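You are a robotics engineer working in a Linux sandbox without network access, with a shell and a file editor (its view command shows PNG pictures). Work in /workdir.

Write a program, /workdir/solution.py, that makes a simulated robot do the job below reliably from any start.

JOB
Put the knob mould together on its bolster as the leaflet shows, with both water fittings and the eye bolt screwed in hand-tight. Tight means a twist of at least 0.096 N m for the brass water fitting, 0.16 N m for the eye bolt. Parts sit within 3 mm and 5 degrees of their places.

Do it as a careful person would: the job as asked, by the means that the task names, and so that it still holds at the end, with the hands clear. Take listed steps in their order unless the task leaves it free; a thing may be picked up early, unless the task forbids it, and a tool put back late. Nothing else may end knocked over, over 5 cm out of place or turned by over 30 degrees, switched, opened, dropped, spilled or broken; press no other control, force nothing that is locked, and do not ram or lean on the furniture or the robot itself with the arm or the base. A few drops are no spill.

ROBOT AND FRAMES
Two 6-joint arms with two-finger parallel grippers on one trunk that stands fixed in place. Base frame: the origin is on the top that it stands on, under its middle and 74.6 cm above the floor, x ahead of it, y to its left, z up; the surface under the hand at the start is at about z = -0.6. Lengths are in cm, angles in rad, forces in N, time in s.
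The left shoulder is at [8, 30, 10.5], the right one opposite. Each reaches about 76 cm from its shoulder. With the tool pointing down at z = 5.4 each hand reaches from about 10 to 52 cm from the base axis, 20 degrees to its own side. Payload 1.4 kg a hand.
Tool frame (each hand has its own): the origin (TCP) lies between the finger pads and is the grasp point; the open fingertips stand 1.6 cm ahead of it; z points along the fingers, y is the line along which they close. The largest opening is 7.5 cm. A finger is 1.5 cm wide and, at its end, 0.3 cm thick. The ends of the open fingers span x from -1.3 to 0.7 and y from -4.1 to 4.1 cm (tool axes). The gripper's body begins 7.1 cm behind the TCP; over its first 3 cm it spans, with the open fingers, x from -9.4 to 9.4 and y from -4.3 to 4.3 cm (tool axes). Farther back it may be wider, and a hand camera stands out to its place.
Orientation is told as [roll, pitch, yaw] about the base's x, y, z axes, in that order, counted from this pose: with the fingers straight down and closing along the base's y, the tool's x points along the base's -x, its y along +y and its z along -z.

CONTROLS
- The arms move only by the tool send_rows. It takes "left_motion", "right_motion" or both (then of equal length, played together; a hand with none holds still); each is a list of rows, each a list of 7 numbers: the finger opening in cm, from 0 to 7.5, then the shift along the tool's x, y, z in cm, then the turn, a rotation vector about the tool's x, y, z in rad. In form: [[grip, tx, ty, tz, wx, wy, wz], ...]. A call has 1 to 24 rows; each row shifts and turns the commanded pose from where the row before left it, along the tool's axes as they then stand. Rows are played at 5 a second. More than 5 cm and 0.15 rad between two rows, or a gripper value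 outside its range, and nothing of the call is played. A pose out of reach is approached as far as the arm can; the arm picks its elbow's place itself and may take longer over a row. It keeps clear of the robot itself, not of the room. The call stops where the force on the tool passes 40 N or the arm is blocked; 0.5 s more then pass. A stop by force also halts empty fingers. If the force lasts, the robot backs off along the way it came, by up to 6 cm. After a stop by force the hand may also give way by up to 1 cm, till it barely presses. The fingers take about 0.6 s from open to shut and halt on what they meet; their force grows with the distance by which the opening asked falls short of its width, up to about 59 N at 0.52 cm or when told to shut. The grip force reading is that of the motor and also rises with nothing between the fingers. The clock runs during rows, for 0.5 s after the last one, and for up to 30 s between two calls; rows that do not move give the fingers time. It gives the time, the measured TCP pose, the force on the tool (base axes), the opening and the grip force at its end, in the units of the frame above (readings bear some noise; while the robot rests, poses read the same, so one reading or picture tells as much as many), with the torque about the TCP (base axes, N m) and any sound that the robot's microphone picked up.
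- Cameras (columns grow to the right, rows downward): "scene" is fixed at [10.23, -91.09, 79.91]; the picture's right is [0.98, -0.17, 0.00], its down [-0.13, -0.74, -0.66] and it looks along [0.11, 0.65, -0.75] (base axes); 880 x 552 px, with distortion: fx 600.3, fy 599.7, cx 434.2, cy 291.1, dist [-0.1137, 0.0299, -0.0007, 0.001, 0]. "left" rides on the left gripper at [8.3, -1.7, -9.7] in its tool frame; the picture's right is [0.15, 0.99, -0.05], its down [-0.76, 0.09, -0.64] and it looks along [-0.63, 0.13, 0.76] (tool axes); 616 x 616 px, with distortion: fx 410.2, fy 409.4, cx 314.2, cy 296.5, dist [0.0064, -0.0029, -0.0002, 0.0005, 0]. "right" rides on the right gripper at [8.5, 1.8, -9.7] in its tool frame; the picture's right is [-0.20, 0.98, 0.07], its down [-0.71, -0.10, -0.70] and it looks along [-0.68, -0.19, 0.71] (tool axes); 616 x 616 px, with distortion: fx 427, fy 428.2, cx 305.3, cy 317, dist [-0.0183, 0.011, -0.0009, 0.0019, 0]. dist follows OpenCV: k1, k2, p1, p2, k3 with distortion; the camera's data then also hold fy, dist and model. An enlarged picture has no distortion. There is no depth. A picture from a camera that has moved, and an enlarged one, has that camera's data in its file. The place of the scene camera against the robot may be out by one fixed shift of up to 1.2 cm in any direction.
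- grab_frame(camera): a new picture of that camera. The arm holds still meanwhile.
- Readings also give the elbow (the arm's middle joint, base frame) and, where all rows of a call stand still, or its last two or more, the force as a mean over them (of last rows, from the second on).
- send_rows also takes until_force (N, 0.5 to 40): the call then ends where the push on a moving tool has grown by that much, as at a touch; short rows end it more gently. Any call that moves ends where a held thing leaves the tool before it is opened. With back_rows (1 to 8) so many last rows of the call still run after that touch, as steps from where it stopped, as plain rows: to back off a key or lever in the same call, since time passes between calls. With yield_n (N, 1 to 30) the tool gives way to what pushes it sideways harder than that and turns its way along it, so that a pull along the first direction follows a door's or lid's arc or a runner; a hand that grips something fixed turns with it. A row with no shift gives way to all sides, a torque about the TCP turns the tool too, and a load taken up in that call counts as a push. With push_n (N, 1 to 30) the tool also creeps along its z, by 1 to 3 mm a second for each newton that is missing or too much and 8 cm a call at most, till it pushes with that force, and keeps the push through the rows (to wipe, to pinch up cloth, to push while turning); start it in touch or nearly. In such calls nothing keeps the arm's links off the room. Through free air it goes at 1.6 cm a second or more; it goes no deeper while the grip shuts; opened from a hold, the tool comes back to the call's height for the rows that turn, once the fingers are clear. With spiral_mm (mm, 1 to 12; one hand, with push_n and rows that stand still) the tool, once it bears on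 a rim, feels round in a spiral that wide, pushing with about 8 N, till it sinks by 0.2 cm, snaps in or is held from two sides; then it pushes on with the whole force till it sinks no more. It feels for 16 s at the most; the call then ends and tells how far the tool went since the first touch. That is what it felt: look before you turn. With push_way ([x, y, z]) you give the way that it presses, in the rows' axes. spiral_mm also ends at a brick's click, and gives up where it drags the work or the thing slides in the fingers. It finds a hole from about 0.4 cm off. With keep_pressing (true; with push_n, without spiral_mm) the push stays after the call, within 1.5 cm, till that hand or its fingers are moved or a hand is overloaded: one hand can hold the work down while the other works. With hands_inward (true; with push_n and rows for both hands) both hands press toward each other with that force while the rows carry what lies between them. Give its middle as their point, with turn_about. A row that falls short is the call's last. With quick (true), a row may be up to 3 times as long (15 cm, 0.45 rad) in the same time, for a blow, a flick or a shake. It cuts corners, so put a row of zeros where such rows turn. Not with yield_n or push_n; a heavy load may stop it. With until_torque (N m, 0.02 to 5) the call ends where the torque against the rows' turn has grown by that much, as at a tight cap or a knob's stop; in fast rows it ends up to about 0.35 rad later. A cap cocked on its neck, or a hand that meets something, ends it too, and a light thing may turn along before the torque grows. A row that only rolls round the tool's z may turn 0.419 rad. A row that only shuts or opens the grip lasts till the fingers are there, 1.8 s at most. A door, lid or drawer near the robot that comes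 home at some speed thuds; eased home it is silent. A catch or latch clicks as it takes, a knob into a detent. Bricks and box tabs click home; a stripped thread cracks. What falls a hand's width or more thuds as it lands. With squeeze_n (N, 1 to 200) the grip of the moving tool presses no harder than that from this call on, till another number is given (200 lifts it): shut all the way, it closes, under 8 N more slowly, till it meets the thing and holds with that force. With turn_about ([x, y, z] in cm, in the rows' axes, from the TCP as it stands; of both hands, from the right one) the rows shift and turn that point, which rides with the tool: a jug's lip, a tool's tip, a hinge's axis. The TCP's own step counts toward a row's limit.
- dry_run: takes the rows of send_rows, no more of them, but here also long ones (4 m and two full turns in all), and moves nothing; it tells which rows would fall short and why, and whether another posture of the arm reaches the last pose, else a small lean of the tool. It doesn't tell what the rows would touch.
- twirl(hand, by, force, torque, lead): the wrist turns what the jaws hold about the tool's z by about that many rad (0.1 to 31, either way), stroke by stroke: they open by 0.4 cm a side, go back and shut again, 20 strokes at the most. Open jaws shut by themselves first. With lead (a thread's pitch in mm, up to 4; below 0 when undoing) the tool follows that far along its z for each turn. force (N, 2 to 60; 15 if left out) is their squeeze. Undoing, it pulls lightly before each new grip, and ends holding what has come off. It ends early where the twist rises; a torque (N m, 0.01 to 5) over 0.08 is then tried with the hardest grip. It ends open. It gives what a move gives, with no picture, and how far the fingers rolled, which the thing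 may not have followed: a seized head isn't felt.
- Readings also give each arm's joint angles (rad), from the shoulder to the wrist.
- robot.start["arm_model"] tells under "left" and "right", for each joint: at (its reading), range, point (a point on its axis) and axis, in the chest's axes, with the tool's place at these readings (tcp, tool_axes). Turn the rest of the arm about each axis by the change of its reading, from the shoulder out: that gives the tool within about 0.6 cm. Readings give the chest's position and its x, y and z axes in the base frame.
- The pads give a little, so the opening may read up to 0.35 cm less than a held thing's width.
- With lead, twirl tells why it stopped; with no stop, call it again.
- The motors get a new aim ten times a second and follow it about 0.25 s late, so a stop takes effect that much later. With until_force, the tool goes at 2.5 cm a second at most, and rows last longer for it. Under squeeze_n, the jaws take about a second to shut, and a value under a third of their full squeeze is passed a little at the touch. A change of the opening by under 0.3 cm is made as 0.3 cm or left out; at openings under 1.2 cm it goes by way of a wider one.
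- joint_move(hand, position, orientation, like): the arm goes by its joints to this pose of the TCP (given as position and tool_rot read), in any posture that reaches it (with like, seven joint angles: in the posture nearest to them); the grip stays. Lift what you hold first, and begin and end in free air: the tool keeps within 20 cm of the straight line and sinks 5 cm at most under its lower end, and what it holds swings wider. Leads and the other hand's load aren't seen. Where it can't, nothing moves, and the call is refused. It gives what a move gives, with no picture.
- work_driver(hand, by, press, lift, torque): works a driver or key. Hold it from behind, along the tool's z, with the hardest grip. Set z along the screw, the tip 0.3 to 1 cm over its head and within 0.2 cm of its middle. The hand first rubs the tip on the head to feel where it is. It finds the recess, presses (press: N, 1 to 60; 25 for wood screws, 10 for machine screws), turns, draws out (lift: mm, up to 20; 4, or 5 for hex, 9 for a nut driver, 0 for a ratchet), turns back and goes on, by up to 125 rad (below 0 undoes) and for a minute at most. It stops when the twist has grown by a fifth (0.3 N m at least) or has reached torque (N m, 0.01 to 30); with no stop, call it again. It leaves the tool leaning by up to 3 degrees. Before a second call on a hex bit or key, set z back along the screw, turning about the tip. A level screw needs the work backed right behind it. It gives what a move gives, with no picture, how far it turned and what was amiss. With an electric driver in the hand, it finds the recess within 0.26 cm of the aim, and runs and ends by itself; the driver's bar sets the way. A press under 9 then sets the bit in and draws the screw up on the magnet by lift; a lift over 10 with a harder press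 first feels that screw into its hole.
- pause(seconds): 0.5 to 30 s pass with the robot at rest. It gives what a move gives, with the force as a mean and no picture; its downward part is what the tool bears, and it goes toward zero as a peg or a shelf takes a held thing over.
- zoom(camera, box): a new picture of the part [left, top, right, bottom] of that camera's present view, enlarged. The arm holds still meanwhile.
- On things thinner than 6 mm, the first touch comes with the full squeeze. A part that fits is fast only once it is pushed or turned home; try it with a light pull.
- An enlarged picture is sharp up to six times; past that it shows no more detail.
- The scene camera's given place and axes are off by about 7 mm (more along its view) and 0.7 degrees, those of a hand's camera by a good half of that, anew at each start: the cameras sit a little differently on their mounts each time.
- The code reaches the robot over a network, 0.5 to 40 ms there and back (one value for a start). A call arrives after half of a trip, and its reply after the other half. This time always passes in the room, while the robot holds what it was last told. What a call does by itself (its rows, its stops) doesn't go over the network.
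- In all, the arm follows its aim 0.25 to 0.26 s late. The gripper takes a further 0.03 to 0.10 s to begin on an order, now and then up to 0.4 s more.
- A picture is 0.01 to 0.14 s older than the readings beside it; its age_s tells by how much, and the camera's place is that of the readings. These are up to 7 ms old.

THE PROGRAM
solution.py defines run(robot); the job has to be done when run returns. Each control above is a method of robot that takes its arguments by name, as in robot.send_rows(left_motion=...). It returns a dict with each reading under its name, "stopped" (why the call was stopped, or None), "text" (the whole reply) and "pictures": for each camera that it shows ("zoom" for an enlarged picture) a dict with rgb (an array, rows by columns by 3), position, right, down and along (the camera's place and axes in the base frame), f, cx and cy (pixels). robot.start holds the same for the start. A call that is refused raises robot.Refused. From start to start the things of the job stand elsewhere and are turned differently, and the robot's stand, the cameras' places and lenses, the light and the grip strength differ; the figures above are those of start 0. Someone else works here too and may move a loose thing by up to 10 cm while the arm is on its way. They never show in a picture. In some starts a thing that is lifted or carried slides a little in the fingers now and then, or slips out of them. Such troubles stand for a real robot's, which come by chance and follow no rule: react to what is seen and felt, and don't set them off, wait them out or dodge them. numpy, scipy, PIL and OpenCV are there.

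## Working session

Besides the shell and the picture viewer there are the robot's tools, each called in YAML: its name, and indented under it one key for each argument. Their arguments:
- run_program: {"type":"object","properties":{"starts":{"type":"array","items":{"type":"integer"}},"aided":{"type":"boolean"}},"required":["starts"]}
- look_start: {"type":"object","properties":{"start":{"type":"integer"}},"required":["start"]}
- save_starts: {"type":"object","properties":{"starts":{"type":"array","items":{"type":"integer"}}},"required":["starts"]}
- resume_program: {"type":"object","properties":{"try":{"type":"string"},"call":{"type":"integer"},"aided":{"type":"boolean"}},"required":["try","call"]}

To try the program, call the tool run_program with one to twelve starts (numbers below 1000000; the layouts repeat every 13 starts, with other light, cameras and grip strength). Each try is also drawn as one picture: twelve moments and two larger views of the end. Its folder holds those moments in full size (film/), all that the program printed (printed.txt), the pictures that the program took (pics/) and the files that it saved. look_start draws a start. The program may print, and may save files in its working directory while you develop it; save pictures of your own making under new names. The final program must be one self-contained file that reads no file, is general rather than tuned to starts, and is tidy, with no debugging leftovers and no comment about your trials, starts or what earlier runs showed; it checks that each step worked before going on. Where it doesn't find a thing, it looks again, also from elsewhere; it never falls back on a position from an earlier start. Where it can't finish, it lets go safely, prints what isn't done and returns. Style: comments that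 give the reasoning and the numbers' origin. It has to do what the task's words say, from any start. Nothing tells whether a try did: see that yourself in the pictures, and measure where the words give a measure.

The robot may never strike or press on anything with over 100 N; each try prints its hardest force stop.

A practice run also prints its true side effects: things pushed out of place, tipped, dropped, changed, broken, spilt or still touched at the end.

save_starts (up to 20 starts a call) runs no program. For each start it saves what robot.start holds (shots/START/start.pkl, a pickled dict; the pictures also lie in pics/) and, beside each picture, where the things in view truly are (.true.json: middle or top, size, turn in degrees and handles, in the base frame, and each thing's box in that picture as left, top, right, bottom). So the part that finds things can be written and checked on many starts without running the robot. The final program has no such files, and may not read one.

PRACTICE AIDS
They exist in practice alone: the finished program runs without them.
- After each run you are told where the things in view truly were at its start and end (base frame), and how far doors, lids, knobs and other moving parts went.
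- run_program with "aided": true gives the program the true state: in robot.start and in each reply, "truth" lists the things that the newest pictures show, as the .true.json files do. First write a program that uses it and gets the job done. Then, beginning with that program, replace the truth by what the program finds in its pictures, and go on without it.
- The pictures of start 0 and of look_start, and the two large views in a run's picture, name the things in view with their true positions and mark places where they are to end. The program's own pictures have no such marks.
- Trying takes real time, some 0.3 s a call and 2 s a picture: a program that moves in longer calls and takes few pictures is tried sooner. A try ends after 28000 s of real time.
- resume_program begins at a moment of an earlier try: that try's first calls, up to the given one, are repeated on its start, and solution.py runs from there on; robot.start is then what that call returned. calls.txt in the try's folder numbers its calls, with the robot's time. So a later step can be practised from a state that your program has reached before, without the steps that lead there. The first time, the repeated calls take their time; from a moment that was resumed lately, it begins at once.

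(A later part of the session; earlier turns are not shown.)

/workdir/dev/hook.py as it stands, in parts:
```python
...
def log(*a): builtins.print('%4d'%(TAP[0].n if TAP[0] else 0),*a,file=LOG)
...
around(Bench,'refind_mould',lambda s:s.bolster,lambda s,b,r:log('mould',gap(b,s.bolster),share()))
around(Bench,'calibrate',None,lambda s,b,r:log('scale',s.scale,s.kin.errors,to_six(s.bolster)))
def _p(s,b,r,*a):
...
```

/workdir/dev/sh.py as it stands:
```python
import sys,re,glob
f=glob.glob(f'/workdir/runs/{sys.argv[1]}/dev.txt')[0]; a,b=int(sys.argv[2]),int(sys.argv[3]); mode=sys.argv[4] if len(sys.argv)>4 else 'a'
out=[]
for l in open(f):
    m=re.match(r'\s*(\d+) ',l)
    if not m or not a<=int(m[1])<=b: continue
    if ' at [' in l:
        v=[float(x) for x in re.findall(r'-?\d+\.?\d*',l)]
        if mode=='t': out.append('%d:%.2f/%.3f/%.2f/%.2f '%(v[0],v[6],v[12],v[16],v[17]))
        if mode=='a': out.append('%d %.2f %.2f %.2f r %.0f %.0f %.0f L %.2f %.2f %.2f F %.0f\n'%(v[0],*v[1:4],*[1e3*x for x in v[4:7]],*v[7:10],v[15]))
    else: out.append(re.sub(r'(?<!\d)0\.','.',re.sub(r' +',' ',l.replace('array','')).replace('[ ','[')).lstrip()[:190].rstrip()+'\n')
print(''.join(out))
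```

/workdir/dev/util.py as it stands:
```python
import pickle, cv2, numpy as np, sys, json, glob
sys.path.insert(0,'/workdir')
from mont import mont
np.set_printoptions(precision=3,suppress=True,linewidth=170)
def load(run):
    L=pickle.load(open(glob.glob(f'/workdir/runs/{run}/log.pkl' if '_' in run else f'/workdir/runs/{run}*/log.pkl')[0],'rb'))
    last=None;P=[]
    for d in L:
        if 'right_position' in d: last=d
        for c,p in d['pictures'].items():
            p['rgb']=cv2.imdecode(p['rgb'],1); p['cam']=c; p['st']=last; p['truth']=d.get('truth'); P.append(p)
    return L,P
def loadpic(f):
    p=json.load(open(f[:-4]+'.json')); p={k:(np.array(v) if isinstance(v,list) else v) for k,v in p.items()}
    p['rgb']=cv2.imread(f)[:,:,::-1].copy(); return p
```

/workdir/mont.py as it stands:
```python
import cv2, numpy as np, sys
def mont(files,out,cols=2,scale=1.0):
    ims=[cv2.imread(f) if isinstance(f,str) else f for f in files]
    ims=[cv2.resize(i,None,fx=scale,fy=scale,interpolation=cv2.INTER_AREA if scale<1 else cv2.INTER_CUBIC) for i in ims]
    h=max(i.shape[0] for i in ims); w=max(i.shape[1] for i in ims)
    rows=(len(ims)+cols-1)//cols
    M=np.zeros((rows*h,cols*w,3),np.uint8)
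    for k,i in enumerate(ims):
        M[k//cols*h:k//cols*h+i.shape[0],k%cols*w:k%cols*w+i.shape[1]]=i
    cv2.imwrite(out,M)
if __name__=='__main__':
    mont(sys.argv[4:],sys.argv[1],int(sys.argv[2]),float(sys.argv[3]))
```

run_program:
  starts: [5,0,1,3]
  aided: true

```text
start 5: the program crashed; ended at 844 s after 609 calls; force stops 1, the hardest at 43 N; side effects: km pillar0 is still touched; picture: runs/014_start5/film.png
truly, at the start (base frame, cm): thick guide pillar middle [23.0, -8.6, 3.2], turned -91.0 degrees; thin guide pillar middle [29.0, -8.8, 2.8], turned -91.0 degrees; round knob core middle [46.5, -1.3, 1.6], turned -93.0 degrees; oblong cap core middle [46.4, -14.7, 1.6], turned 13.0 degrees; cavity plate middle [15.2, -47.3, 1.1], turned -75.0 degrees; sprue bush middle [30.9, -40.5, 2.2], turned -91.0 degrees; locating ring middle [36.1, -59.9, 0.3], turned -129.0 degrees; brass water fitting middle [29.2, -2.7, 2.1], turned -91.0 degrees; brass water fitting middle [23.1, -2.6, 2.1], turned -91.0 degrees; eye bolt middle [30.7, -46.1, 4.3], turned -91.0 degrees; crate middle [42.1, 31.3, 3.0], turned -7.0 degrees; mould bolster middle [32.7, -26.6, 1.4], turned -98.0 degrees; leaflet middle [62.4, -26.0, 13.9], turned -91.0 degrees; crate middle [70.7, 25.4, 5.4], turned -97.0 degrees
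truly, at the end (base frame, cm): thick guide pillar middle [23.0, -8.6, 3.3], turned -81.0 degrees; thin guide pillar middle [29.0, -8.8, 2.8], turned -91.0 degrees; round knob core middle [33.0, -24.1, 2.9], turned -98.0 degrees; oblong cap core middle [32.3, -29.1, 2.9], turned 82.0 degrees; cavity plate middle [15.2, -47.3, 1.1], turned -75.0 degrees; sprue bush middle [30.9, -40.5, 2.2], turned -91.0 degrees; locating ring middle [36.1, -59.9, 0.3], turned -129.0 degrees; brass water fitting middle [28.2, -20.9, 4.0], turned -1.0 degrees; eye bolt middle [37.9, -27.3, 4.7], turned 43.0 degrees; crate middle [42.1, 31.3, 3.0], turned -7.0 degrees; mould bolster middle [32.7, -26.6, 1.4], turned -98.0 degrees; crate middle [70.7, 25.4, 5.4], turned -97.0 degrees; leaflet middle [62.4, -26.0, 13.9], turned -91.0 degrees
Traceback (most recent call last):
  File "solution.py", line 1124, in run
    for p in job.bench.parts: job.mount(p)
                              ~~~~~~~~~^^^
  File "solution.py", line 1082, in g
    try: r=f(s,*a,**k)
           ~^^^^^^^^^^
  File "solution.py", line 1035, in mount
    self.insert(part)
    ~~~~~~~~~~~^^^^^^
  File "solution.py", line 1082, in g
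    try: r=f(s,*a,**k)
           ~^^^^^^^^^^
  File "solution.py", line 962, in insert
    self.travel(goal(depth + 1.2))
    ~~~~~~~~~~~^^^^^^^^^^^^^^^^^^^
  File "solution.py", line 888, in travel
    raise Trouble("the arm was stopped on its way")
<run_path>.Trouble: the arm was stopped on its way

start 0: the program crashed; ended at 1264 s after 998 calls; force stops 0; side effects: km ring is still touched; picture: runs/014_start0/film.png
truly, at the start (base frame, cm): thick guide pillar middle [24.6, -10.4, 2.8], turned -93.0 degrees; round knob core middle [33.1, -11.0, 1.2], turned -67.0 degrees; oblong cap core middle [32.7, -5.7, 1.2], turned -13.0 degrees; cavity plate middle [14.7, -46.6, 0.8], turned -108.0 degrees; sprue bush middle [25.4, -42.3, 1.9], turned -93.0 degrees; locating ring middle [27.5, -60.2, 0.0], turned -118.0 degrees; brass water fitting middle [24.9, -4.5, 1.7], turned -93.0 degrees; eye bolt middle [25.1, -47.8, 3.8], turned -93.0 degrees; crate middle [39.3, 27.3, 2.7], turned -4.0 degrees; leaflet middle [52.1, -35.6, 11.8], turned -72.0 degrees; mould bolster middle [25.6, -28.5, 1.1], turned -92.0 degrees; crate middle [69.4, 20.1, 5.8], turned -91.0 degrees
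truly, at the end (base frame, cm): cavity plate middle [25.6, -28.5, 4.2], turned -92.0 degrees; locating ring middle [27.5, -60.3, 0.0], turned -117.0 degrees; brass water fitting middle [20.8, -23.5, 3.6], turned 128.0 degrees; brass water fitting middle [20.4, -33.2, 3.6], turned 83.0 degrees; crate middle [39.3, 27.3, 2.7], turned -4.0 degrees; crate middle [31.2, -77.9, 2.7], turned -3.0 degrees; mould bolster middle [25.7, -28.5, 1.1], turned -92.0 degrees; crate middle [69.4, 20.1, 5.8], turned -91.0 degrees; leaflet middle [52.1, -35.6, 11.8], turned -72.0 degrees; crate middle [62.5, -75.7, 2.7], turned -87.0 degrees
Traceback (most recent call last):
  File "solution.py", line 1124, in run
    for p in job.bench.parts: job.mount(p)
                              ~~~~~~~~~^^^
  File "solution.py", line 1082, in g
    try: r=f(s,*a,**k)
           ~^^^^^^^^^^
  File "solution.py", line 1034, in mount
    self.fetch(part)
    ~~~~~~~~~~^^^^^^
  File "solution.py", line 1082, in g
    try: r=f(s,*a,**k)
           ~^^^^^^^^^^
  File "solution.py", line 937, in fetch
    raise Trouble("the fingers did not close on it")
<run_path>.Trouble: the fingers did not close on it

start 1: the program crashed; ended at 1005 s after 732 calls; force stops 0; side effects: none; picture: runs/014_start1/film.png
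truly, at the start (base frame, cm): thick guide pillar middle [25.8, -5.3, 2.9], turned -89.0 degrees; thin guide pillar middle [19.4, -5.4, 2.5], turned -89.0 degrees; round knob core middle [38.3, -2.0, 1.2], turned -85.0 degrees; oblong cap core middle [32.3, 0.2, 1.2], turned -36.0 degrees; cavity plate middle [19.6, -45.5, 0.7], turned -83.0 degrees; sprue bush middle [28.5, -36.6, 1.9], turned -89.0 degrees; locating ring middle [29.4, -50.0, -0.1], turned -76.0 degrees; brass water fitting middle [25.7, 1.1, 1.7], turned -89.0 degrees; brass water fitting middle [19.4, 1.0, 1.7], turned -89.0 degrees; eye bolt middle [28.6, -42.6, 4.0], turned -89.0 degrees; crate middle [37.2, 32.1, 2.7], turned -7.0 degrees; crate middle [34.4, -74.8, 2.7], turned -11.0 degrees; crate middle [65.4, 29.8, 5.2], turned -100.0 degrees; mould bolster middle [27.3, -21.1, 1.0], turned -89.0 degrees
truly, at the end (base frame, cm): thick guide pillar middle [25.8, -5.3, 2.9], turned -89.0 degrees; thin guide pillar middle [19.4, -5.4, 2.5], turned -89.0 degrees; round knob core middle [27.3, -18.4, 2.6], turned -89.0 degrees; oblong cap core middle [32.3, 0.3, 1.2], turned -36.0 degrees; cavity plate middle [19.6, -45.5, 0.7], turned -83.0 degrees; sprue bush middle [28.5, -36.6, 1.9], turned -89.0 degrees; brass water fitting middle [21.7, -15.8, 3.8], turned 71.0 degrees; brass water fitting middle [21.8, -26.5, 3.8], turned 41.0 degrees; eye bolt middle [32.9, -21.0, 4.4], turned 124.0 degrees; crate middle [37.2, 32.1, 2.7], turned -7.0 degrees; mould bolster middle [27.3, -21.1, 1.0], turned -89.0 degrees; crate middle [65.4, 29.8, 5.2], turned -100.0 degrees; leaflet middle [56.6, -29.1, 12.7], turned -88.0 degrees
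Traceback (most recent call last):
  File "solution.py", line 1124, in run
    for p in job.bench.parts: job.mount(p)
                              ~~~~~~~~~^^^
  File "solution.py", line 1082, in g
    try: r=f(s,*a,**k)
           ~^^^^^^^^^^
  File "solution.py", line 1035, in mount
    self.insert(part)
    ~~~~~~~~~~~^^^^^^
  File "solution.py", line 1082, in g
    try: r=f(s,*a,**k)
           ~^^^^^^^^^^
  File "solution.py", line 962, in insert
    self.travel(goal(depth + 1.2))
    ~~~~~~~~~~~^^^^^^^^^^^^^^^^^^^
  File "solution.py", line 888, in travel
    raise Trouble("the arm was stopped on its way")
<run_path>.Trouble: the arm was stopped on its way

start 3: the program crashed; ended at 893 s after 631 calls; force stops 0; side effects: none; picture: runs/014_start3/film.png
truly, at the start (base frame, cm): thick guide pillar middle [22.4, -12.2, 3.5], turned -95.0 degrees; thin guide pillar middle [28.6, -12.7, 3.1], turned -95.0 degrees; round knob core middle [37.2, -5.2, 1.8], turned -89.0 degrees; oblong cap core middle [36.3, -12.4, 1.8], turned 41.0 degrees; cavity plate middle [15.8, -49.1, 1.3], turned -76.0 degrees; sprue bush middle [28.5, -44.2, 2.5], turned -95.0 degrees; locating ring middle [33.3, -61.9, 0.5], turned -85.0 degrees; brass water fitting middle [29.1, -6.4, 2.4], turned -95.0 degrees; brass water fitting middle [22.9, -5.9, 2.4], turned -95.0 degrees; eye bolt middle [28.0, -50.0, 4.6], turned -95.0 degrees; crate middle [44.9, 28.8, 3.6], turned -5.0 degrees; crate middle [34.2, -80.6, 3.6], turned -34.0 degrees; mould bolster middle [33.2, -28.6, 1.7], turned -110.0 degrees; crate middle [74.8, 16.9, 10.4], turned -93.0 degrees
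truly, at the end (base frame, cm): thick guide pillar middle [22.4, -12.2, 3.6], turned -84.0 degrees; thin guide pillar middle [28.6, -12.7, 3.1], turned -95.0 degrees; round knob core middle [34.1, -26.1, 3.2], turned -109.0 degrees; oblong cap core middle [32.3, -31.0, 3.2], turned 70.0 degrees; cavity plate middle [15.8, -49.1, 1.3], turned -76.0 degrees; sprue bush middle [28.5, -44.2, 2.5], turned -95.0 degrees; locating ring middle [33.3, -61.9, 0.5], turned -85.0 degrees; brass water fitting middle [29.9, -21.8, 4.4], turned 139.0 degrees; brass water fitting middle [26.3, -31.7, 4.4], turned 123.0 degrees; eye bolt middle [38.3, -30.4, 5.0], turned 89.0 degrees; crate middle [44.9, 28.8, 3.6], turned -5.0 degrees; mould bolster middle [33.2, -28.6, 1.7], turned -110.0 degrees; leaflet middle [58.0, -30.9, 14.0], turned -80.0 degrees; crate middle [74.8, 16.9, 10.4], turned -93.0 degrees
Traceback (most recent call last):
  File "solution.py", line 1124, in run
    for p in job.bench.parts: job.mount(p)
                              ~~~~~~~~~^^^
  File "solution.py", line 1082, in g
    try: r=f(s,*a,**k)
           ~^^^^^^^^^^
  File "solution.py", line 1035, in mount
    self.insert(part)
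    ~~~~~~~~~~~^^^^^^
  File "solution.py", line 1082, in g
    try: r=f(s,*a,**k)
           ~^^^^^^^^^^
  File "solution.py", line 962, in insert
    self.travel(goal(depth + 1.2))
    ~~~~~~~~~~~^^^^^^^^^^^^^^^^^^^
  File "solution.py", line 888, in travel
    raise Trouble("the arm was stopped on its way")
<run_path>.Trouble: the arm was stopped on its way
```

```bash
cd /workdir && python dev/sh.py 014_start5 585 700 n; python dev/sh.py 014_start1 712 800 n; python dev/sh.py 014_start3 610 700 n; grep -h DONE runs/014_start0/dev.txt | cut -c1-170;  python dev/sh.py 014_start0 790 1000 n
```

```text
590 -- let_go
595 mould [-.012 -.045 -.035 .003 . -.003] share .55/755
596 DONE oblong core [.022 -.007 .047 -.001 -.002 -3.139] [(([2.508, -.048, -2.18 ]), 180, 0)]
596 ===== thick pillar clock 829.3 cpu 23
596 -- fetch
596 grasp [.917 .22 1.895 1.028 1.555 -.136] lean .00 1.6228701417556657
599 refind True [.087 .024 -.267 . . -.011] share .46/149
601 refind True [.114 .014 -.059 . . .011] share .45/150
608 regard [-.013 -.13 -.212 .008 -.002 -.001] share .40/100 op 1.51
608 -- insert
609 [send_rows] ['stops so far: 1, the hardest at 43 N', 'stopped in row 3 (right hand): the force on the tool passed its limit at 43 N (the readings are from after the stop); the commanded
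609 !! insert the arm was stopped on its way
609 !! mount the arm was stopped on its way

713 -- let_go
718 mould [-.041 .108 -.006 -. . .004] share .62/612
719 DONE round core [-.008 -.014 .019 -. -.002 -.003] [(([-2.533, .044, -2.252]), 0, 0)]
719 ===== oblong core clock 992.0 cpu 26
719 -- fetch
719 grasp [.861 .7 1.241 1.181 1.55 -.024] lean .00 1.6077083097561964
724 refind True [-.166 .093 .309 . . .008] share .70/263
726 refind True [.008 .018 .027 . . .001] share .73/242
731 regard [.042 -.038 .019 .006 -.006 -.001] share .65/185 op 1.55
731 -- insert
732 [send_rows] ['stopped in row 4 (right hand): the held thing left the tool; the commanded pose is now the measured one']
732 !! insert the arm was stopped on its way
732 !! mount the arm was stopped on its way

611 -- let_go
616 mould [-.011 -.062 .009 .001 .002 -.004] share .53/748
617 DONE oblong core [.005 -.012 .058 .001 -. -3.14 ] [(([2.441, -.024, -2.19 ]), 180, 0)]
617 ===== thick pillar clock 878.1 cpu 23
617 -- fetch
617 grasp [.783 .145 1.981 1.098 1.535 -.188] lean .00 1.6850850322395161
620 refind True [-.052 -.052 -.085 . . -.015] share .46/150
622 refind True [.187 .056 -.222 . . -.002] share .47/146
629 regard [.008 -.057 -.201 .008 -.007 -.001] share .40/109 op 1.58
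629 -- insert
631 [send_rows] ['stopped in row 4 (right hand): the held thing left the tool; the commanded pose is now the measured one']
631 !! insert the arm was stopped on its way
631 !! mount the arm was stopped on its way

 243 DONE IN water fitting [ 0.006 -0.012  0.063  0.001 -0.001 -2.436] [(array([-4.966, -5.218, -0.926]), 220, 0)]
 479 DONE OUT water fitting [-0.006  0.012  0.077  0.002  0.001  3.065] [(array([-4.966, -5.218, -0.926]), 220, 0), (array([ 5.023, -5.281, -0.926]), 175, 0)]
 679 DONE eye bolt [ 0.007  0.009 -0.093 -0.001 -0.     0.136] [(array([ 0.026,  5.149, -1.132]), 7, 0)]
 726 DONE round core [-0.002 -0.01   0.021 -0.001 -0.002  0.002] [(array([-2.472,  0.017, -2.161]), 0, 0)]
 780 DONE oblong core [ 0.021 -0.022  0.055  0.    -0.002 -3.137] [(array([ 2.574, -0.013, -2.161]), 180, 0)]
 827 DONE thick pillar [ 0.002 -0.005 -0.149  0.001 -0.     0.268] [(array([-5.766,  0.005, -2.161]), 15, 0)]
 875 DONE thin pillar [-0.005  0.004 -0.157  0.    -0.001 -2.362] [(array([ 5.872, -0.104, -2.161]), 228, 0)]
 917 DONE cavity plate [ 0.005 -0.005 -0.013 -0.001 -0.002  0.002] [(array([ 0.004, -0.103,  0.   ]), 0, 0)]
 983 DONE sprue bush [-0.003  0.001  0.05  -0.    -0.     0.781] [(array([ 0.106, -0.099,  1.955]), 45, 2)]
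793 regard [.066 -.05 -.014 .002 .005 .001] share .44/110 op 1.43
793 -- insert
797 regard [-.005 -.008 .013 .001 .001 -. ] share .51/108 op 1.43
798 mould [-.046 -.135 .009 .001 .005 -. ] share .54/766
801 mould [.002 .019 .005 .001 -. -. ] share .53/777
821 -- let_go
826 mould [.001 .022 .004 -.001 .002 .001] share .51/761
827 DONE thick pillar [.002 -.005 -.149 .001 -. .268] [(([-5.766, .005, -2.161]), 15, 0)]
827 ===== thin pillar clock 1115.2 cpu 31
827 -- fetch
827 grasp [.997 .073 2.079 .953 1.521 .074] lean .00 1.2733049766498266
830 refind True [-.127 .067 -.326 . . -.002] share .45/142
832 refind True [.029 .076 -.064 . . -.006] share .48/140
843 regard [.01 -.039 -.147 -.004 .007 . ] share .45/93 op 1.12
843 -- insert
847 regard [.16 .012 -.114 .001 .008 . ] share .56/94 op 1.12
848 mould [.165 .17 .027 -.002 -.003 -.003] share .48/724
851 mould [-.041 .049 -.008 -.002 -.003 .005] share .50/707
869 -- let_go
874 mould [.018 -.053 .004 -. .003 -.003] share .50/702
875 DONE thin pillar [-.005 .004 -.157 . -.001 -2.362] [(([5.872, -.104, -2.161]), 228, 0)]
875 ===== cavity plate clock 1160.1 cpu 32
875 -- fetch
875 grasp [-1.289 -.123 2.35 .874 1.558 .669] lean .00 5.38705951659542
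878 refind True [.205 -.199 -.204 . . .011] share .57/241
880 refind True [.031 .061 .066 . . .004] share .60/239
885 regard [-.025 -.018 -.051 -.004 -.003 .001] share .54/233 op 5.35
885 -- insert
888 regard [.057 .042 -.068 -.008 .005 .001] share .39/233 op 5.35
889 mould [-.082 .078 -.025 .005 -. .001] share .45/244
893 mould [.069 -.04 .012 .001 -. -. ] share .43/267
911 -- let_go
916 mould [-.013 -.078 .017 -.002 .001 -.001] share .44/687
917 DONE cavity plate [.005 -.005 -.013 -.001 -.002 .002] [(([.004, -.103, . ]), 0, 0)]
917 ===== sprue bush clock 1198.8 cpu 33
917 -- fetch
917 grasp [-.608 .042 2.108 .962 1.551 .041] lean .00 2.7425030266303954
921 refind True [.171 .006 -.047 . . .009] share .64/144
923 refind True [.018 .005 .024 . . -.001] share .62/144
929 regard [.02 -.04 -.076 .007 .005 -.001] share .53/149 op 2.58
929 -- insert
933 regard [-.015 .004 .011 -.001 -.002 -.002] share .48/148 op 2.58
934 mould [-.076 .042 -.051 -.001 -. .004] share .40/875
938 mould [-.027 .038 -. -.002 -. -.001] share .41/862
945 regard [-.003 -.01 -.006 .003 -.001 -.001] share .50/148 op 2.58
946 mould [-.044 -.154 .017 -. .003 -.004] share .42/872
950 mould [.057 .07 -.041 .001 -.002 -. ] share .41/865
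957 regard [.001 .001 . -. . -.001] share .49/148 op 2.58
958 mould [-.089 -.047 .055 -.001 .002 .001] share .40/868
962 mould [.066 .059 -.059 . -.002 .001] share .41/877
977 -- let_go
982 mould [.028 -.004 .02 .001 -.001 -. ] share .42/880
983 DONE sprue bush [-.003 .001 .05 -. -. .781] [(([.106, -.099, 1.955]), 45, 2)]
983 ===== locating ring clock 1249.1 cpu 36
983 -- fetch
983 grasp [-1. .597 1.49 1.02 1.556 .085] lean .00 5.093219906599306
987 refind True [.475 .006 .14 . . .002] share .73/214
989 refind True [.117 .11 .015 . . .004] share .71/214
998 !! fetch the fingers did not close on it
998 !! mount the fingers did not close on it
```

```bash
cd /workdir && cat > dev/raw.py <<'E'
from util import *
L=pickle.load(open(f'/workdir/runs/{sys.argv[1]}/log.pkl','rb'))
for n in range(int(sys.argv[2]),min(len(L),int(sys.argv[3])+1)):
    d=L[n]
    if 'right_position' in d:
        m=np.array(d['args'].get('right_motion',[[0]*7]))
        print(n,'t',d['clock'],len(m),m[:,1:4].sum(0).round(2),'|',d['right_position'],d['right_tool_rot'],'F',d['right_force'],'M',d['right_torque'],d['right_opening'],d['right_gripper_force'],[l[:60] for l in d['text'].split('\n') if l and not l.startswith(('left_','right','chest','clock','truth'))] or '')
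E
cd dev; python raw.py 014_start5 602 609; python raw.py 014_start3 623 631;  python raw.py 014_start0 786 794; python raw.py 014_start1 727 732; python raw.py 014_start0 990 998; cd ..; python dev/sh.py 014_start0 935 978 a; python mont.py v/a.png 3 0.7 runs/014_start5/d0608*.jpg runs/014_start3/d0629*.jpg runs/014_start1/d0731*.jpg runs/014_start0/d0938*.jpg runs/014_start0/d0983*.jpg runs/014_start0/d0989*.jpg
```

```text
602 t 837.1 7 [-0.06 -0.11  3.61] | [23.13, -8.87, 4.81] [0.017, -0.009, 1.06] F [0.1, 0.2, 0.2] M [-0.02, 0.0, -0.02] 3.25 0.1 
603 t 837.8 1 [-0.41  0.2   0.41] | [23.01, -8.72, 4.18] [0.016, 0.009, 1.054] F [-0.1, -0.5, -1.2] M [0.02, 0.02, 0.02] 3.25 0.2 
604 t 838.6 1 [-0.19 -0.04 -0.16] | [23.1, -8.43, 4.34] [0.016, 0.0, 1.054] F [0.2, 0.4, -0.3] M [-0.01, 0.06, -0.04] 3.25 0.0 
605 t 839.4 1 [-0.02 -0.04 -0.02] | [23.15, -8.39, 4.32] [0.018, -0.003, 1.054] F [-0.1, -0.1, -0.5] M [-0.02, 0.04, -0.02] 3.25 0.0 
606 t 840.5 2 [0. 0. 0.] | [23.13, -8.38, 4.37] [0.017, -0.004, 1.058] F [-1.6, 1.0, -0.1] M [-0.06, -0.11, 0.32] 1.51 58.7 
607 t 842.3 6 [-0.02  0.   -3.2 ] | [23.13, -8.5, 4.51] [0.019, 0.01, 1.081] F [-3.0, -2.9, -18.1] M [0.06, -0.28, 0.32] 1.51 59.4 
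609 t 843.6 3 [-0.02  0.01 -3.89] | [23.21, -8.32, 5.22] [0.024, 0.038, 1.08] F [-1.1, 1.1, 2.1] M [-0.13, -0.39, 0.17] 1.51 59.1 ['stops so far: 1, the hardest at 43 N', 'stopped in row 3 (right hand): the force on the tool passed ']
623 t 885.6 7 [-0.46 -0.26  3.86] | [23.04, -13.97, 5.49] [0.045, 0.068, 0.97] F [-0.9, -0.4, 0.2] M [-0.01, 0.0, 0.01] 3.28 0.1 
624 t 886.3 1 [-0.29  0.24  0.53] | [23.02, -13.67, 4.84] [0.052, 0.075, 0.954] F [0.3, -0.6, 0.5] M [-0.01, 0.01, 0.01] 3.28 0.0 
625 t 887.1 1 [-0.04  0.1  -0.05] | [22.92, -13.64, 4.83] [0.052, 0.077, 0.953] F [0.1, 0.3, 0.0] M [0.01, -0.02, -0.01] 3.28 0.1 
626 t 887.8 1 [-0.07  0.01 -0.06] | [22.9, -13.56, 4.84] [0.051, 0.075, 0.955] F [0.8, -0.5, 1.2] M [-0.01, -0.04, 0.01] 3.28 0.1 
627 t 888.9 2 [0. 0. 0.] | [22.9, -13.53, 4.87] [0.051, 0.075, 0.965] F [-1.3, 0.0, 0.3] M [-0.04, -0.13, 0.26] 1.58 49.4 
628 t 890.7 6 [ 0.26  0.12 -3.19] | [22.84, -13.62, 5.03] [0.057, 0.094, 0.984] F [-2.6, -2.7, -20.6] M [-0.07, -0.21, 0.35] 1.58 50.2 
630 t 892.0 3 [ 0.35  0.16 -4.33] | [23.03, -13.49, 7.57] [0.061, 0.147, 0.965] F [-5.1, -3.7, -33.6] M [-0.04, -0.01, 0.16] 1.55 50.2 
631 t 893.3 7 [  1.25 -16.1   -0.7 ] | [30.07, -17.56, 12.18] [0.071, 0.061, 0.969] F [-0.2, 0.0, -0.8] M [0.04, -0.05, -0.03] 0.0 37.9 ['stopped in row 4 (right hand): the held thing left the tool;']
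786 t 1079.8 6 [ 0.02 -0.17  3.6 ] | [23.85, -9.32, 4.83] [0.042, -0.047, 0.934] F [0.5, 0.0, 1.0] M [-0.04, 0.03, 0.06] 3.11 0.1 
787 t 1080.5 1 [-0.03 -0.25  0.56] | [23.96, -9.5, 4.14] [0.045, -0.031, 0.923] F [-1.9, -0.7, -1.2] M [0.01, -0.03, 0.0] 3.11 0.1 
788 t 1081.2 1 [-0.13 -0.04 -0.05] | [24.05, -9.5, 4.05] [0.045, -0.031, 0.915] F [0.9, 1.2, 0.2] M [0.0, -0.03, -0.01] 3.11 0.0 
789 t 1081.9 1 [-0.08  0.03 -0.13] | [24.13, -9.37, 4.06] [0.044, -0.037, 0.916] F [0.6, 0.2, 0.5] M [-0.02, 0.03, 0.0] 3.11 0.0 
790 t 1082.6 1 [ 0.06  0.01 -0.13] | [24.12, -9.42, 4.11] [0.044, -0.037, 0.915] F [0.4, 1.2, -0.1] M [0.02, 0.0, -0.02] 3.11 0.2 
791 t 1083.8 2 [0. 0. 0.] | [24.14, -9.35, 4.2] [0.047, -0.042, 0.914] F [-0.5, 0.0, 0.0] M [0.0, 0.0, -0.02] 1.43 58.9 
792 t 1085.5 6 [-0.13  0.1  -3.2 ] | [24.04, -9.53, 7.07] [0.047, -0.035, 0.915] F [-0.5, -0.8, -2.1] M [0.02, 0.02, 0.03] 1.43 59.1 
794 t 1086.7 3 [-0.15  0.11 -3.72] | [24.16, -9.43, 10.7] [0.047, -0.035, 0.916] F [0.4, -0.2, -1.4] M [0.02, -0.06, 0.01] 1.43 58.6 
727 t 999.7 3 [-0.   -0.01  1.51] | [31.7, 0.77, 4.07] [0.021, -0.021, 0.902] F [0.7, 0.5, 0.5] M [-0.01, 0.01, 0.01] 3.26 0.1 
728 t 1000.4 1 [ 0.02 -0.11  0.37] | [31.74, 0.68, 3.66] [0.023, -0.021, 0.9] F [-0.9, -1.1, 0.8] M [-0.03, 0.01, 0.01] 3.26 0.0 
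729 t 1001.6 2 [0. 0. 0.] | [31.74, 0.67, 3.65] [0.019, -0.021, 0.901] F [0.6, 0.9, -0.3] M [-0.04, 0.04, 0.02] 1.55 58.8 
730 t 1003.3 6 [-0.03  0.03 -3.2 ] | [31.65, 0.55, 5.99] [0.019, -0.009, 0.9] F [-0.7, -1.8, -2.9] M [0.0, -0.01, 0.03] 1.55 59.0 
732 t 1005.2 4 [-0.17  0.05 -5.97] | [31.76, 0.43, 12.22] [0.019, -0.061, 0.897] F [0.7, -0.4, -0.1] M [0.0, 0.0, -0.02] 0.0 44.8 ['stopped in row 4 (right hand): the held thing left the tool;']
990 t 1257.9 3 [0.08 0.12 1.22] | [27.31, -61.46, 2.99] [0.007, -0.045, -1.072] F [-0.3, -1.0, 5.0] M [-0.26, 0.08, -0.04] 6.69 0.1 
991 t 1258.6 1 [0.26 0.2  1.38] | [27.36, -61.45, 2.75] [-0.003, -0.06, -1.075] F [0.8, -0.3, 9.2] M [-0.6, 0.14, -0.04] 6.69 0.0 
992 t 1259.5 1 [0.23 0.18 0.33] | [27.29, -61.44, 2.67] [0.002, -0.052, -1.084] F [-2.6, 4.2, 9.8] M [-0.76, 0.16, -0.09] 6.69 0.0 
993 t 1260.2 1 [-0.06  0.12  0.  ] | [27.34, -61.39, 2.69] [0.002, -0.047, -1.084] F [-1.5, 3.5, 10.8] M [-0.81, 0.18, -0.06] 6.69 0.1 
994 t 1261.0 1 [-0.04  0.08 -0.  ] | [27.41, -61.35, 2.68] [0.003, -0.049, -1.079] F [-0.7, 1.5, 11.0] M [-0.79, 0.21, -0.09] 6.69 0.1 
995 t 1261.7 1 [-0.01  0.02 -0.  ] | [27.42, -61.35, 2.68] [0.003, -0.049, -1.079] F [-0.7, 3.0, 10.5] M [-0.82, 0.13, -0.09] 6.69 0.1 
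996 t 1262.4 1 [-0.01  0.01 -0.  ] | [27.41, -61.36, 2.66] [0.007, -0.054, -1.077] F [0.4, 1.3, 11.1] M [-0.81, 0.21, -0.11] 6.69 0.1 
997 t 1263.1 1 [-0.01  0.02  0.  ] | [27.4, -61.33, 2.64] [0.012, -0.051, -1.08] F [-2.4, 3.4, 9.1] M [-0.72, 0.12, -0.08] 6.69 0.1 
998 t 1264.4 2 [0. 0. 0.] | [28.46, -60.83, 2.46] [0.077, -0.049, -1.072] F [0.5, 0.1, 7.2] M [0.07, 0.07, 0.04] 0.0 41.4 
935 0.22 -0.08 3.40 r -2 1 794 L 0.09 0.21 -0.26 F -0
936 0.05 -0.10 3.08 r -1 0 796 L 0.18 0.23 -0.25 F -0
937 -0.05 0.02 3.03 r 4 -0 784 L 0.16 0.18 -0.24 F -0
938 mould [-.027 .038 -. -.002 -. -.001] share .41/862
939 -0.04 0.03 2.82 r 3 1 787 L 0.17 0.14 -0.24 F -1
940 -0.01 0.00 2.62 r 4 1 785 L 0.20 0.17 -0.24 F -1
941 0.01 0.03 2.53 r 5 1 785 L 0.18 0.20 -0.35 F 0
942 0.05 0.03 2.43 r 5 -3 785 L 0.19 0.22 -0.45 F 2
943 0.04 0.02 2.42 r 3 -2 785 L 0.19 0.21 -0.63 F 3
944 0.23 -0.16 3.32 r -4 -0 794 L 0.15 0.21 0.02 F -2
945 regard [-.003 -.01 -.006 .003 -.001 -.001] share .50/148 op 2.58
946 mould [-.044 -.154 .017 -. .003 -.004] share .42/872
947 0.15 -0.09 3.30 r 2 -7 800 L 0.12 0.12 -0.16 F -0
948 0.08 -0.10 3.22 r 1 3 788 L 0.21 0.20 -0.30 F -1
949 0.04 -0.03 3.13 r 4 2 788 L 0.24 0.24 -0.37 F -0
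950 mould [.057 .07 -.041 .001 -.002 -. ] share .41/865
951 0.01 -0.01 2.84 r -1 2 784 L 0.25 0.25 -0.37 F -1
952 0.01 -0.00 2.56 r -0 2 785 L 0.25 0.25 -0.29 F -1
953 -0.03 -0.00 2.46 r -0 2 785 L 0.24 0.21 -0.39 F 2
954 -0.01 0.02 2.45 r 2 2 785 L 0.24 0.23 -0.57 F 5
955 -0.02 0.01 2.42 r 2 2 785 L 0.24 0.22 -0.74 F 3
956 0.17 -0.10 3.26 r 3 0 799 L 0.12 0.17 0.09 F -2
957 regard [.001 .001 . -. . -.001] share .49/148 op 2.58
958 mould [-.089 -.047 .055 -.001 .002 .001] share .40/868
959 0.10 -0.08 3.23 r 3 -1 798 L 0.10 0.10 -0.09 F -1
960 0.10 -0.05 3.16 r 1 1 791 L 0.15 0.19 -0.19 F -1
961 0.03 -0.06 3.13 r 1 1 789 L 0.21 0.22 -0.26 F -2
962 mould [.066 .059 -.059 . -.002 .001] share .41/877
963 0.03 0.01 2.86 r 2 1 781 L 0.22 0.27 -0.29 F -0
964 -0.04 -0.04 2.73 r -6 -2 783 L 0.23 0.21 -0.21 F -1
965 -0.04 0.03 2.71 r -2 -2 783 L 0.19 0.17 -0.14 F -0
966 -0.04 0.02 2.71 r -2 -1 783 L 0.17 0.12 -0.07 F -1
967 -0.09 0.01 2.73 r 0 5 790 L 0.14 0.07 -0.01 F -0
968 -0.01 -0.00 2.79 r 0 6 788 L 0.14 0.09 -0.01 F -2
969 -0.02 0.02 2.78 r 2 5 787 L 0.12 0.08 -0.20 F 0
970 0.02 -0.01 2.61 r 2 3 788 L 0.16 0.11 -0.23 F -1
971 0.08 0.05 2.46 r 3 1 786 L 0.11 0.17 -0.28 F 1
972 0.06 0.05 2.46 r 3 1 788 L 0.11 0.14 -0.48 F 3
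973 0.06 0.06 2.34 r 5 0 788 L 0.11 0.15 -0.56 F 4
974 0.06 0.03 2.18 r 13 -4 783 L 0.18 0.13 -0.81 F 4
975 0.09 0.04 2.12 r 19 -5 781 L 0.19 0.17 -1.15 F 8
976 0.04 0.04 1.89 r 22 -6 783 L 0.21 0.12 -1.32 F 9
977 0.02 0.03 1.81 r 25 -9 783 L 0.23 0.09 -1.63 F 12
977 -- let_go
[ WARN:0@0.014] global loadsave.cpp:275 findDecoder imread_('runs/014_start0/d0983*.jpg'): can't open/read file: check file path/integrity
Traceback (most recent call last):
  File "/workdir/mont.py", line 12, in <module>
    mont(sys.argv[4:],sys.argv[1],int(sys.argv[2]),float(sys.argv[3]))
    ~~~~^^^^^^^^^^^^^^^^^^^^^^^^^^^^^^^^^^^^^^^^^^^^^^^^^^^^^^^^^^^^^^
  File "/workdir/mont.py", line 4, in mont
    ims=[cv2.resize(i,None,fx=scale,fy=scale,interpolation=cv2.INTER_AREA if scale<1 else cv2.INTER_CUBIC) for i in ims]
         ~~~~~~~~~~^^^^^^^^^^^^^^^^^^^^^^^^^^^^^^^^^^^^^^^^^^^^^^^^^^^^^^^^^^^^^^^^^^^^^^^^^^^^^^^^^^^^^^^
cv2.error: OpenCV(4.12.0) /io/opencv/modules/imgproc/src/resize.cpp:4208: error: (-215:Assertion failed) !ssize.empty() in function 'resize'
```

View /workdir/v/a.png

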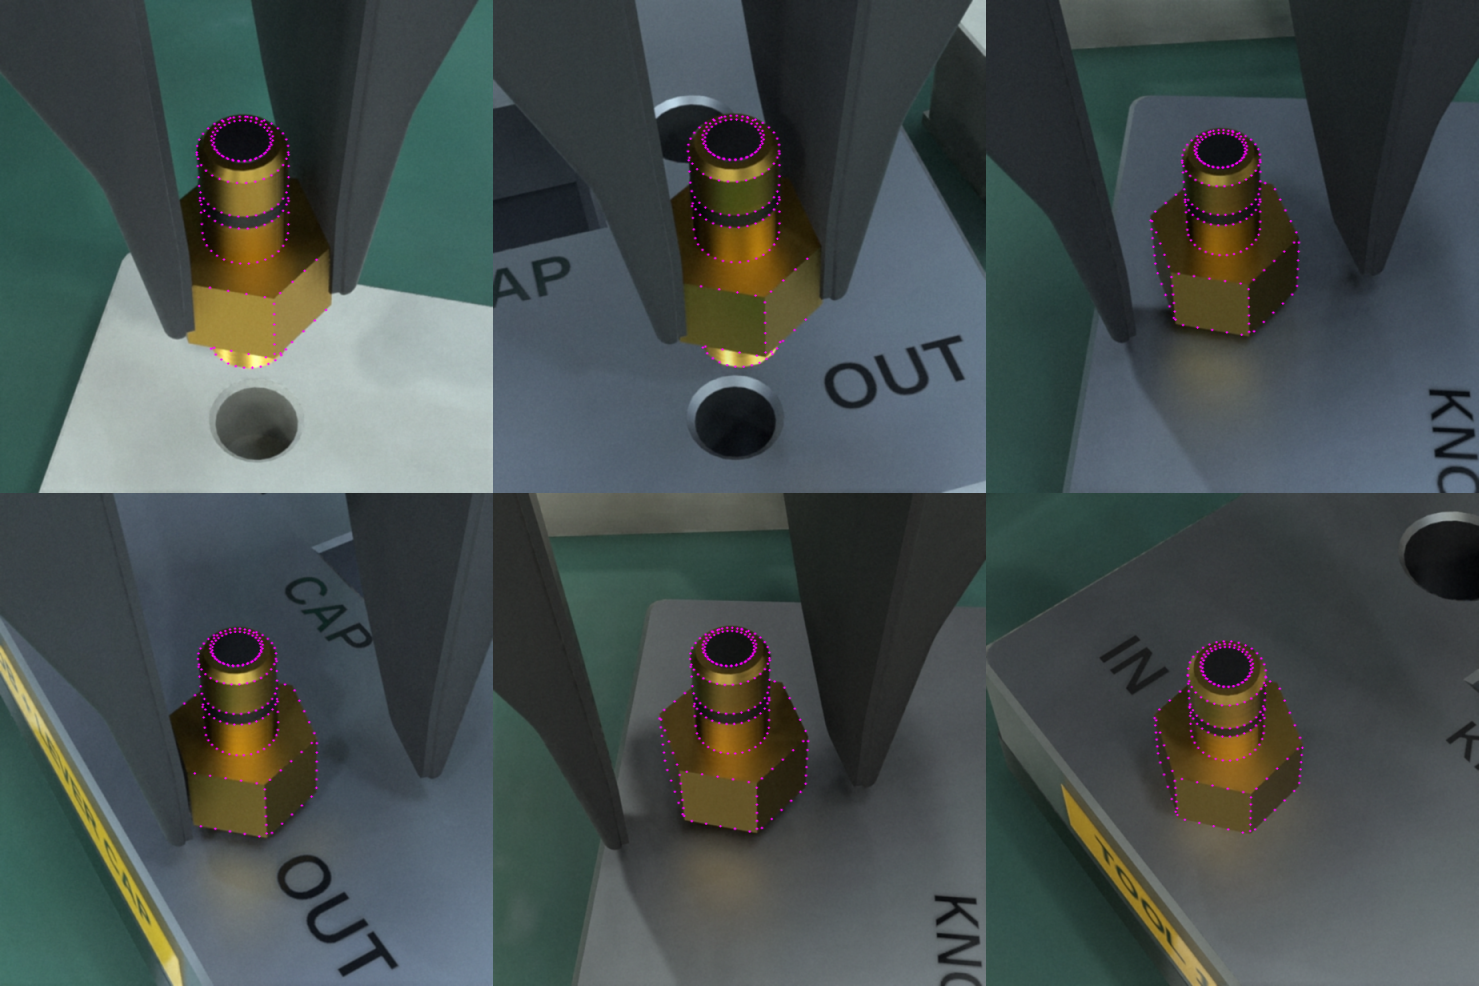

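```bash
cd /workdir; sed -i "s/^around(Bench,'calibrate'/around(Bench,'check_seat',None,lambda s,b,r,*a:log('check_seat',r,share()))\naround(Bench,'calibrate'/" dev/hook.py; python mont.py v/a.png 3 0.7 runs/014_start5/d0608*.jpg runs/014_start0/d0847*.jpg runs/014_start1/d0731*.jpg runs/014_start0/d0945*.jpg runs/014_start0/d0982*.jpg runs/014_start0/d0989*.jpg
```

```text
(no output)
```

View /workdir/v/a.png

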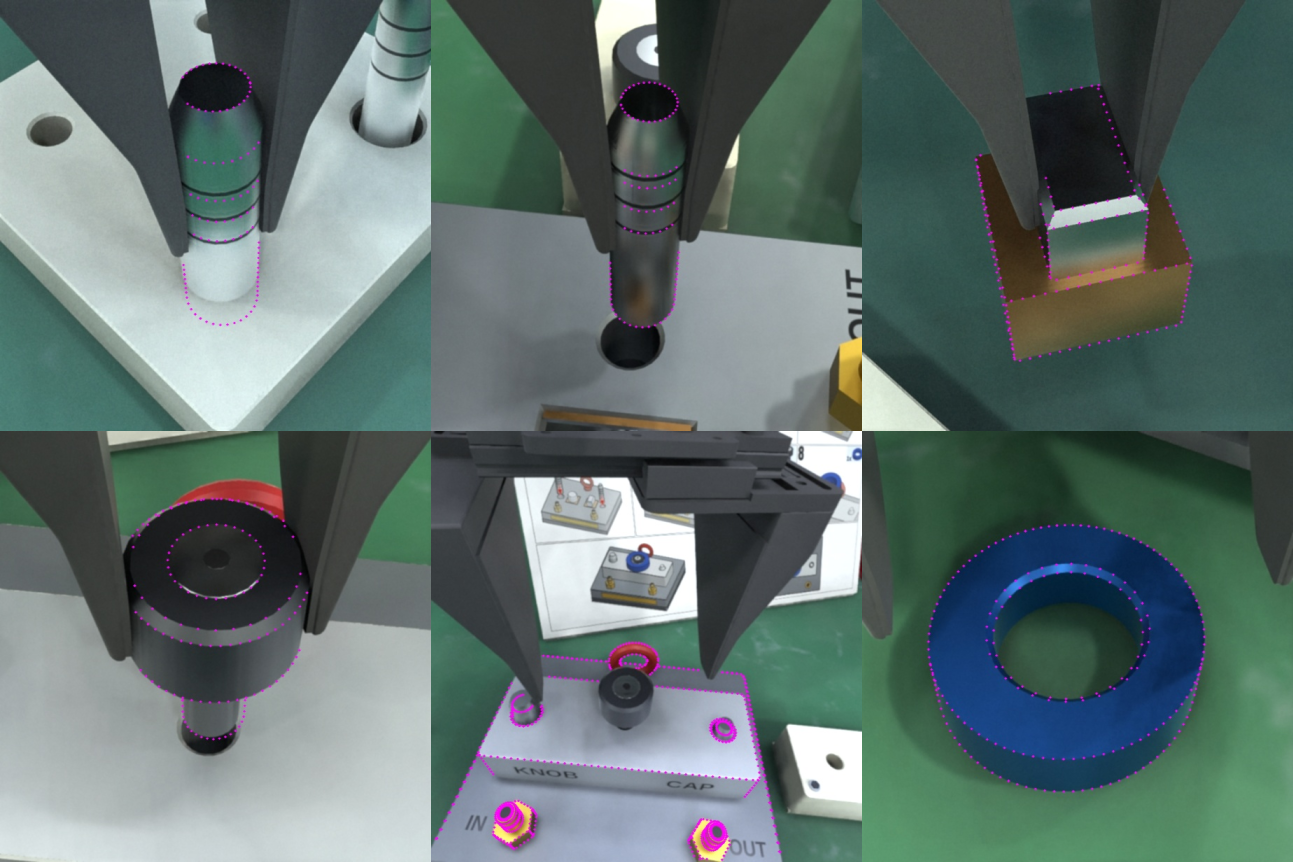

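```bash
cd /workdir; sed -n '603,610p' runs/014_start5/calls.txt | cut -c1-150; cat > solution.py <<'E'
import numpy as np
def run(robot):
    def go(g,t=(0,0,0),w=(0,0,0),n=1,tag='',**k):
        r=robot.send_rows(right_motion=[[g,*[x/n for x in t],*[x/n for x in w]]]*n,**k)
        tr=[(t['yaw'],t['tilt'],t['foot_top_z'][0]) for t in r.get('truth') or [] if 'thick' in t['name']]
        print(tag,r['right_position'][2],r['right_tool_rot'][2],r['right_force'][2],r['right_torque'][2],r['right_opening'],tr,r['stopped'] or '')
    def tr():
        r=robot.grab_frame(camera='right'); print('T',[(t['yaw'],t['tilt'],t['foot_top_z'][0]) for t in r.get('truth') or [] if 'thick' in t['name']])
    tr(); go(0,n=8,squeeze_n=7,tag='g7'); tr()
    go(0,n=3,squeeze_n=20,tag='g20'); tr()
    for i in range(12): go(0,w=(0,0,.06),tag='r')
    tr()
    go(0,n=3,squeeze_n=200,tag='g200'); tr()
    for i in range(6): go(0,t=(0,0,-.4),tag='up')
    tr()
E
```

```text
603 837.8 s send_rows
604 838.6 s send_rows
605 839.4 s send_rows
606 840.5 s send_rows
607 842.3 s send_rows
608 842.3 s zoom
609 843.6 s send_rows
```

resume_program:
  try: "014_start5"
  call: 605
  aided: true

```text
start 5: the program ran to its end; ended at 859 s after 27 calls; force stops 0; side effects: km pillar0 is still touched; picture: runs/015_start5/film.png
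truly, at the start (base frame, cm): thick guide pillar middle [23.0, -8.6, 3.2], turned -91.0 degrees; thin guide pillar middle [29.0, -8.8, 2.8], turned -91.0 degrees; round knob core middle [46.5, -1.3, 1.6], turned -93.0 degrees; oblong cap core middle [46.4, -14.7, 1.6], turned 13.0 degrees; cavity plate middle [15.2, -47.3, 1.1], turned -75.0 degrees; sprue bush middle [30.9, -40.5, 2.2], turned -91.0 degrees; locating ring middle [36.1, -59.9, 0.3], turned -129.0 degrees; brass water fitting middle [29.2, -2.7, 2.1], turned -91.0 degrees; brass water fitting middle [23.1, -2.6, 2.1], turned -91.0 degrees; eye bolt middle [30.7, -46.1, 4.3], turned -91.0 degrees; crate middle [42.1, 31.3, 3.0], turned -7.0 degrees; mould bolster middle [32.7, -26.6, 1.4], turned -98.0 degrees; leaflet middle [62.4, -26.0, 13.9], turned -91.0 degrees; crate middle [70.7, 25.4, 5.4], turned -97.0 degrees
truly, at the end (base frame, cm): thick guide pillar middle [23.0, -8.6, 3.3], turned -80.0 degrees; thin guide pillar middle [29.0, -8.8, 2.8], turned -91.0 degrees; round knob core middle [33.0, -24.1, 2.9], turned -98.0 degrees; oblong cap core middle [32.3, -29.1, 2.9], turned 82.0 degrees; cavity plate middle [15.2, -47.3, 1.1], turned -75.0 degrees; sprue bush middle [30.9, -40.5, 2.2], turned -91.0 degrees; locating ring middle [36.1, -59.9, 0.3], turned -129.0 degrees; brass water fitting middle [28.2, -20.9, 4.0], turned -1.0 degrees; brass water fitting middle [26.8, -30.9, 4.0], turned -31.0 degrees; eye bolt middle [37.9, -27.3, 4.7], turned 43.0 degrees; crate middle [42.1, 31.3, 3.0], turned -7.0 degrees; mould bolster middle [32.7, -26.6, 1.4], turned -98.0 degrees; crate middle [70.7, 25.4, 5.4], turned -97.0 degrees; leaflet middle [62.4, -26.0, 13.9], turned -91.0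 degrees
T [(-91.0, 0, 0.0)]
g7 4.36 1.051 0.5 0.06 1.6 [(-81.0, 0, 0.1)] 
T [(-81.0, 0, 0.1)]
g20 4.36 1.053 0.2 0.11 1.54 [(-81.0, 0, 0.1)] 
T [(-81.0, 0, 0.1)]
r 4.36 1.018 0.9 0.17 1.57 [(-80.0, 0, 0.1)] 
r 4.36 0.958 -0.5 0.12 1.57 [(-80.0, 0, 0.1)] 
r 4.39 0.89 0.4 0.13 1.57 [(-80.0, 0, 0.1)] 
r 4.37 0.831 0.1 0.09 1.54 [(-80.0, 0, 0.1)] 
r 4.39 0.78 -0.2 0.09 1.54 [(-80.0, 0, 0.1)] 
r 4.37 0.716 0.0 0.15 1.54 [(-80.0, 0, 0.1)] 
r 4.35 0.66 0.7 0.15 1.54 [(-80.0, 0, 0.1)] 
r 4.35 0.602 1.0 0.13 1.57 [(-80.0, 0, 0.1)] 
r 4.35 0.538 0.5 0.1 1.57 [(-80.0, 0, 0.1)] 
r 4.36 0.473 -0.5 0.11 1.54 [(-80.0, 0, 0.1)] 
r 4.36 0.416 -1.0 0.08 1.54 [(-80.0, 0, 0.1)] 
r 4.37 0.365 3.4 0.11 1.54 [(-80.0, 0, 0.1)] 
T [(-80.0, 0, 0.1)]
g200 4.36 0.359 -0.9 0.11 1.48 [(-80.0, 0, 0.1)] 
T [(-80.0, 0, 0.1)]
up 4.4 0.359 -1.8 0.12 1.48 [(-80.0, 0, 0.1)] 
up 4.41 0.36 -5.3 0.13 1.48 [(-80.0, 0, 0.1)] 
up 4.44 0.36 -9.1 0.13 1.48 [(-80.0, 0, 0.1)] 
up 4.45 0.36 -11.3 0.16 1.48 [(-80.0, 0, 0.1)] 
up 4.44 0.36 -14.1 0.16 1.48 [(-80.0, 0, 0.1)] 
up 4.45 0.358 -15.5 0.13 1.48 [(-80.0, 0, 0.1)] 
T [(-80.0, 0, 0.1)]
```

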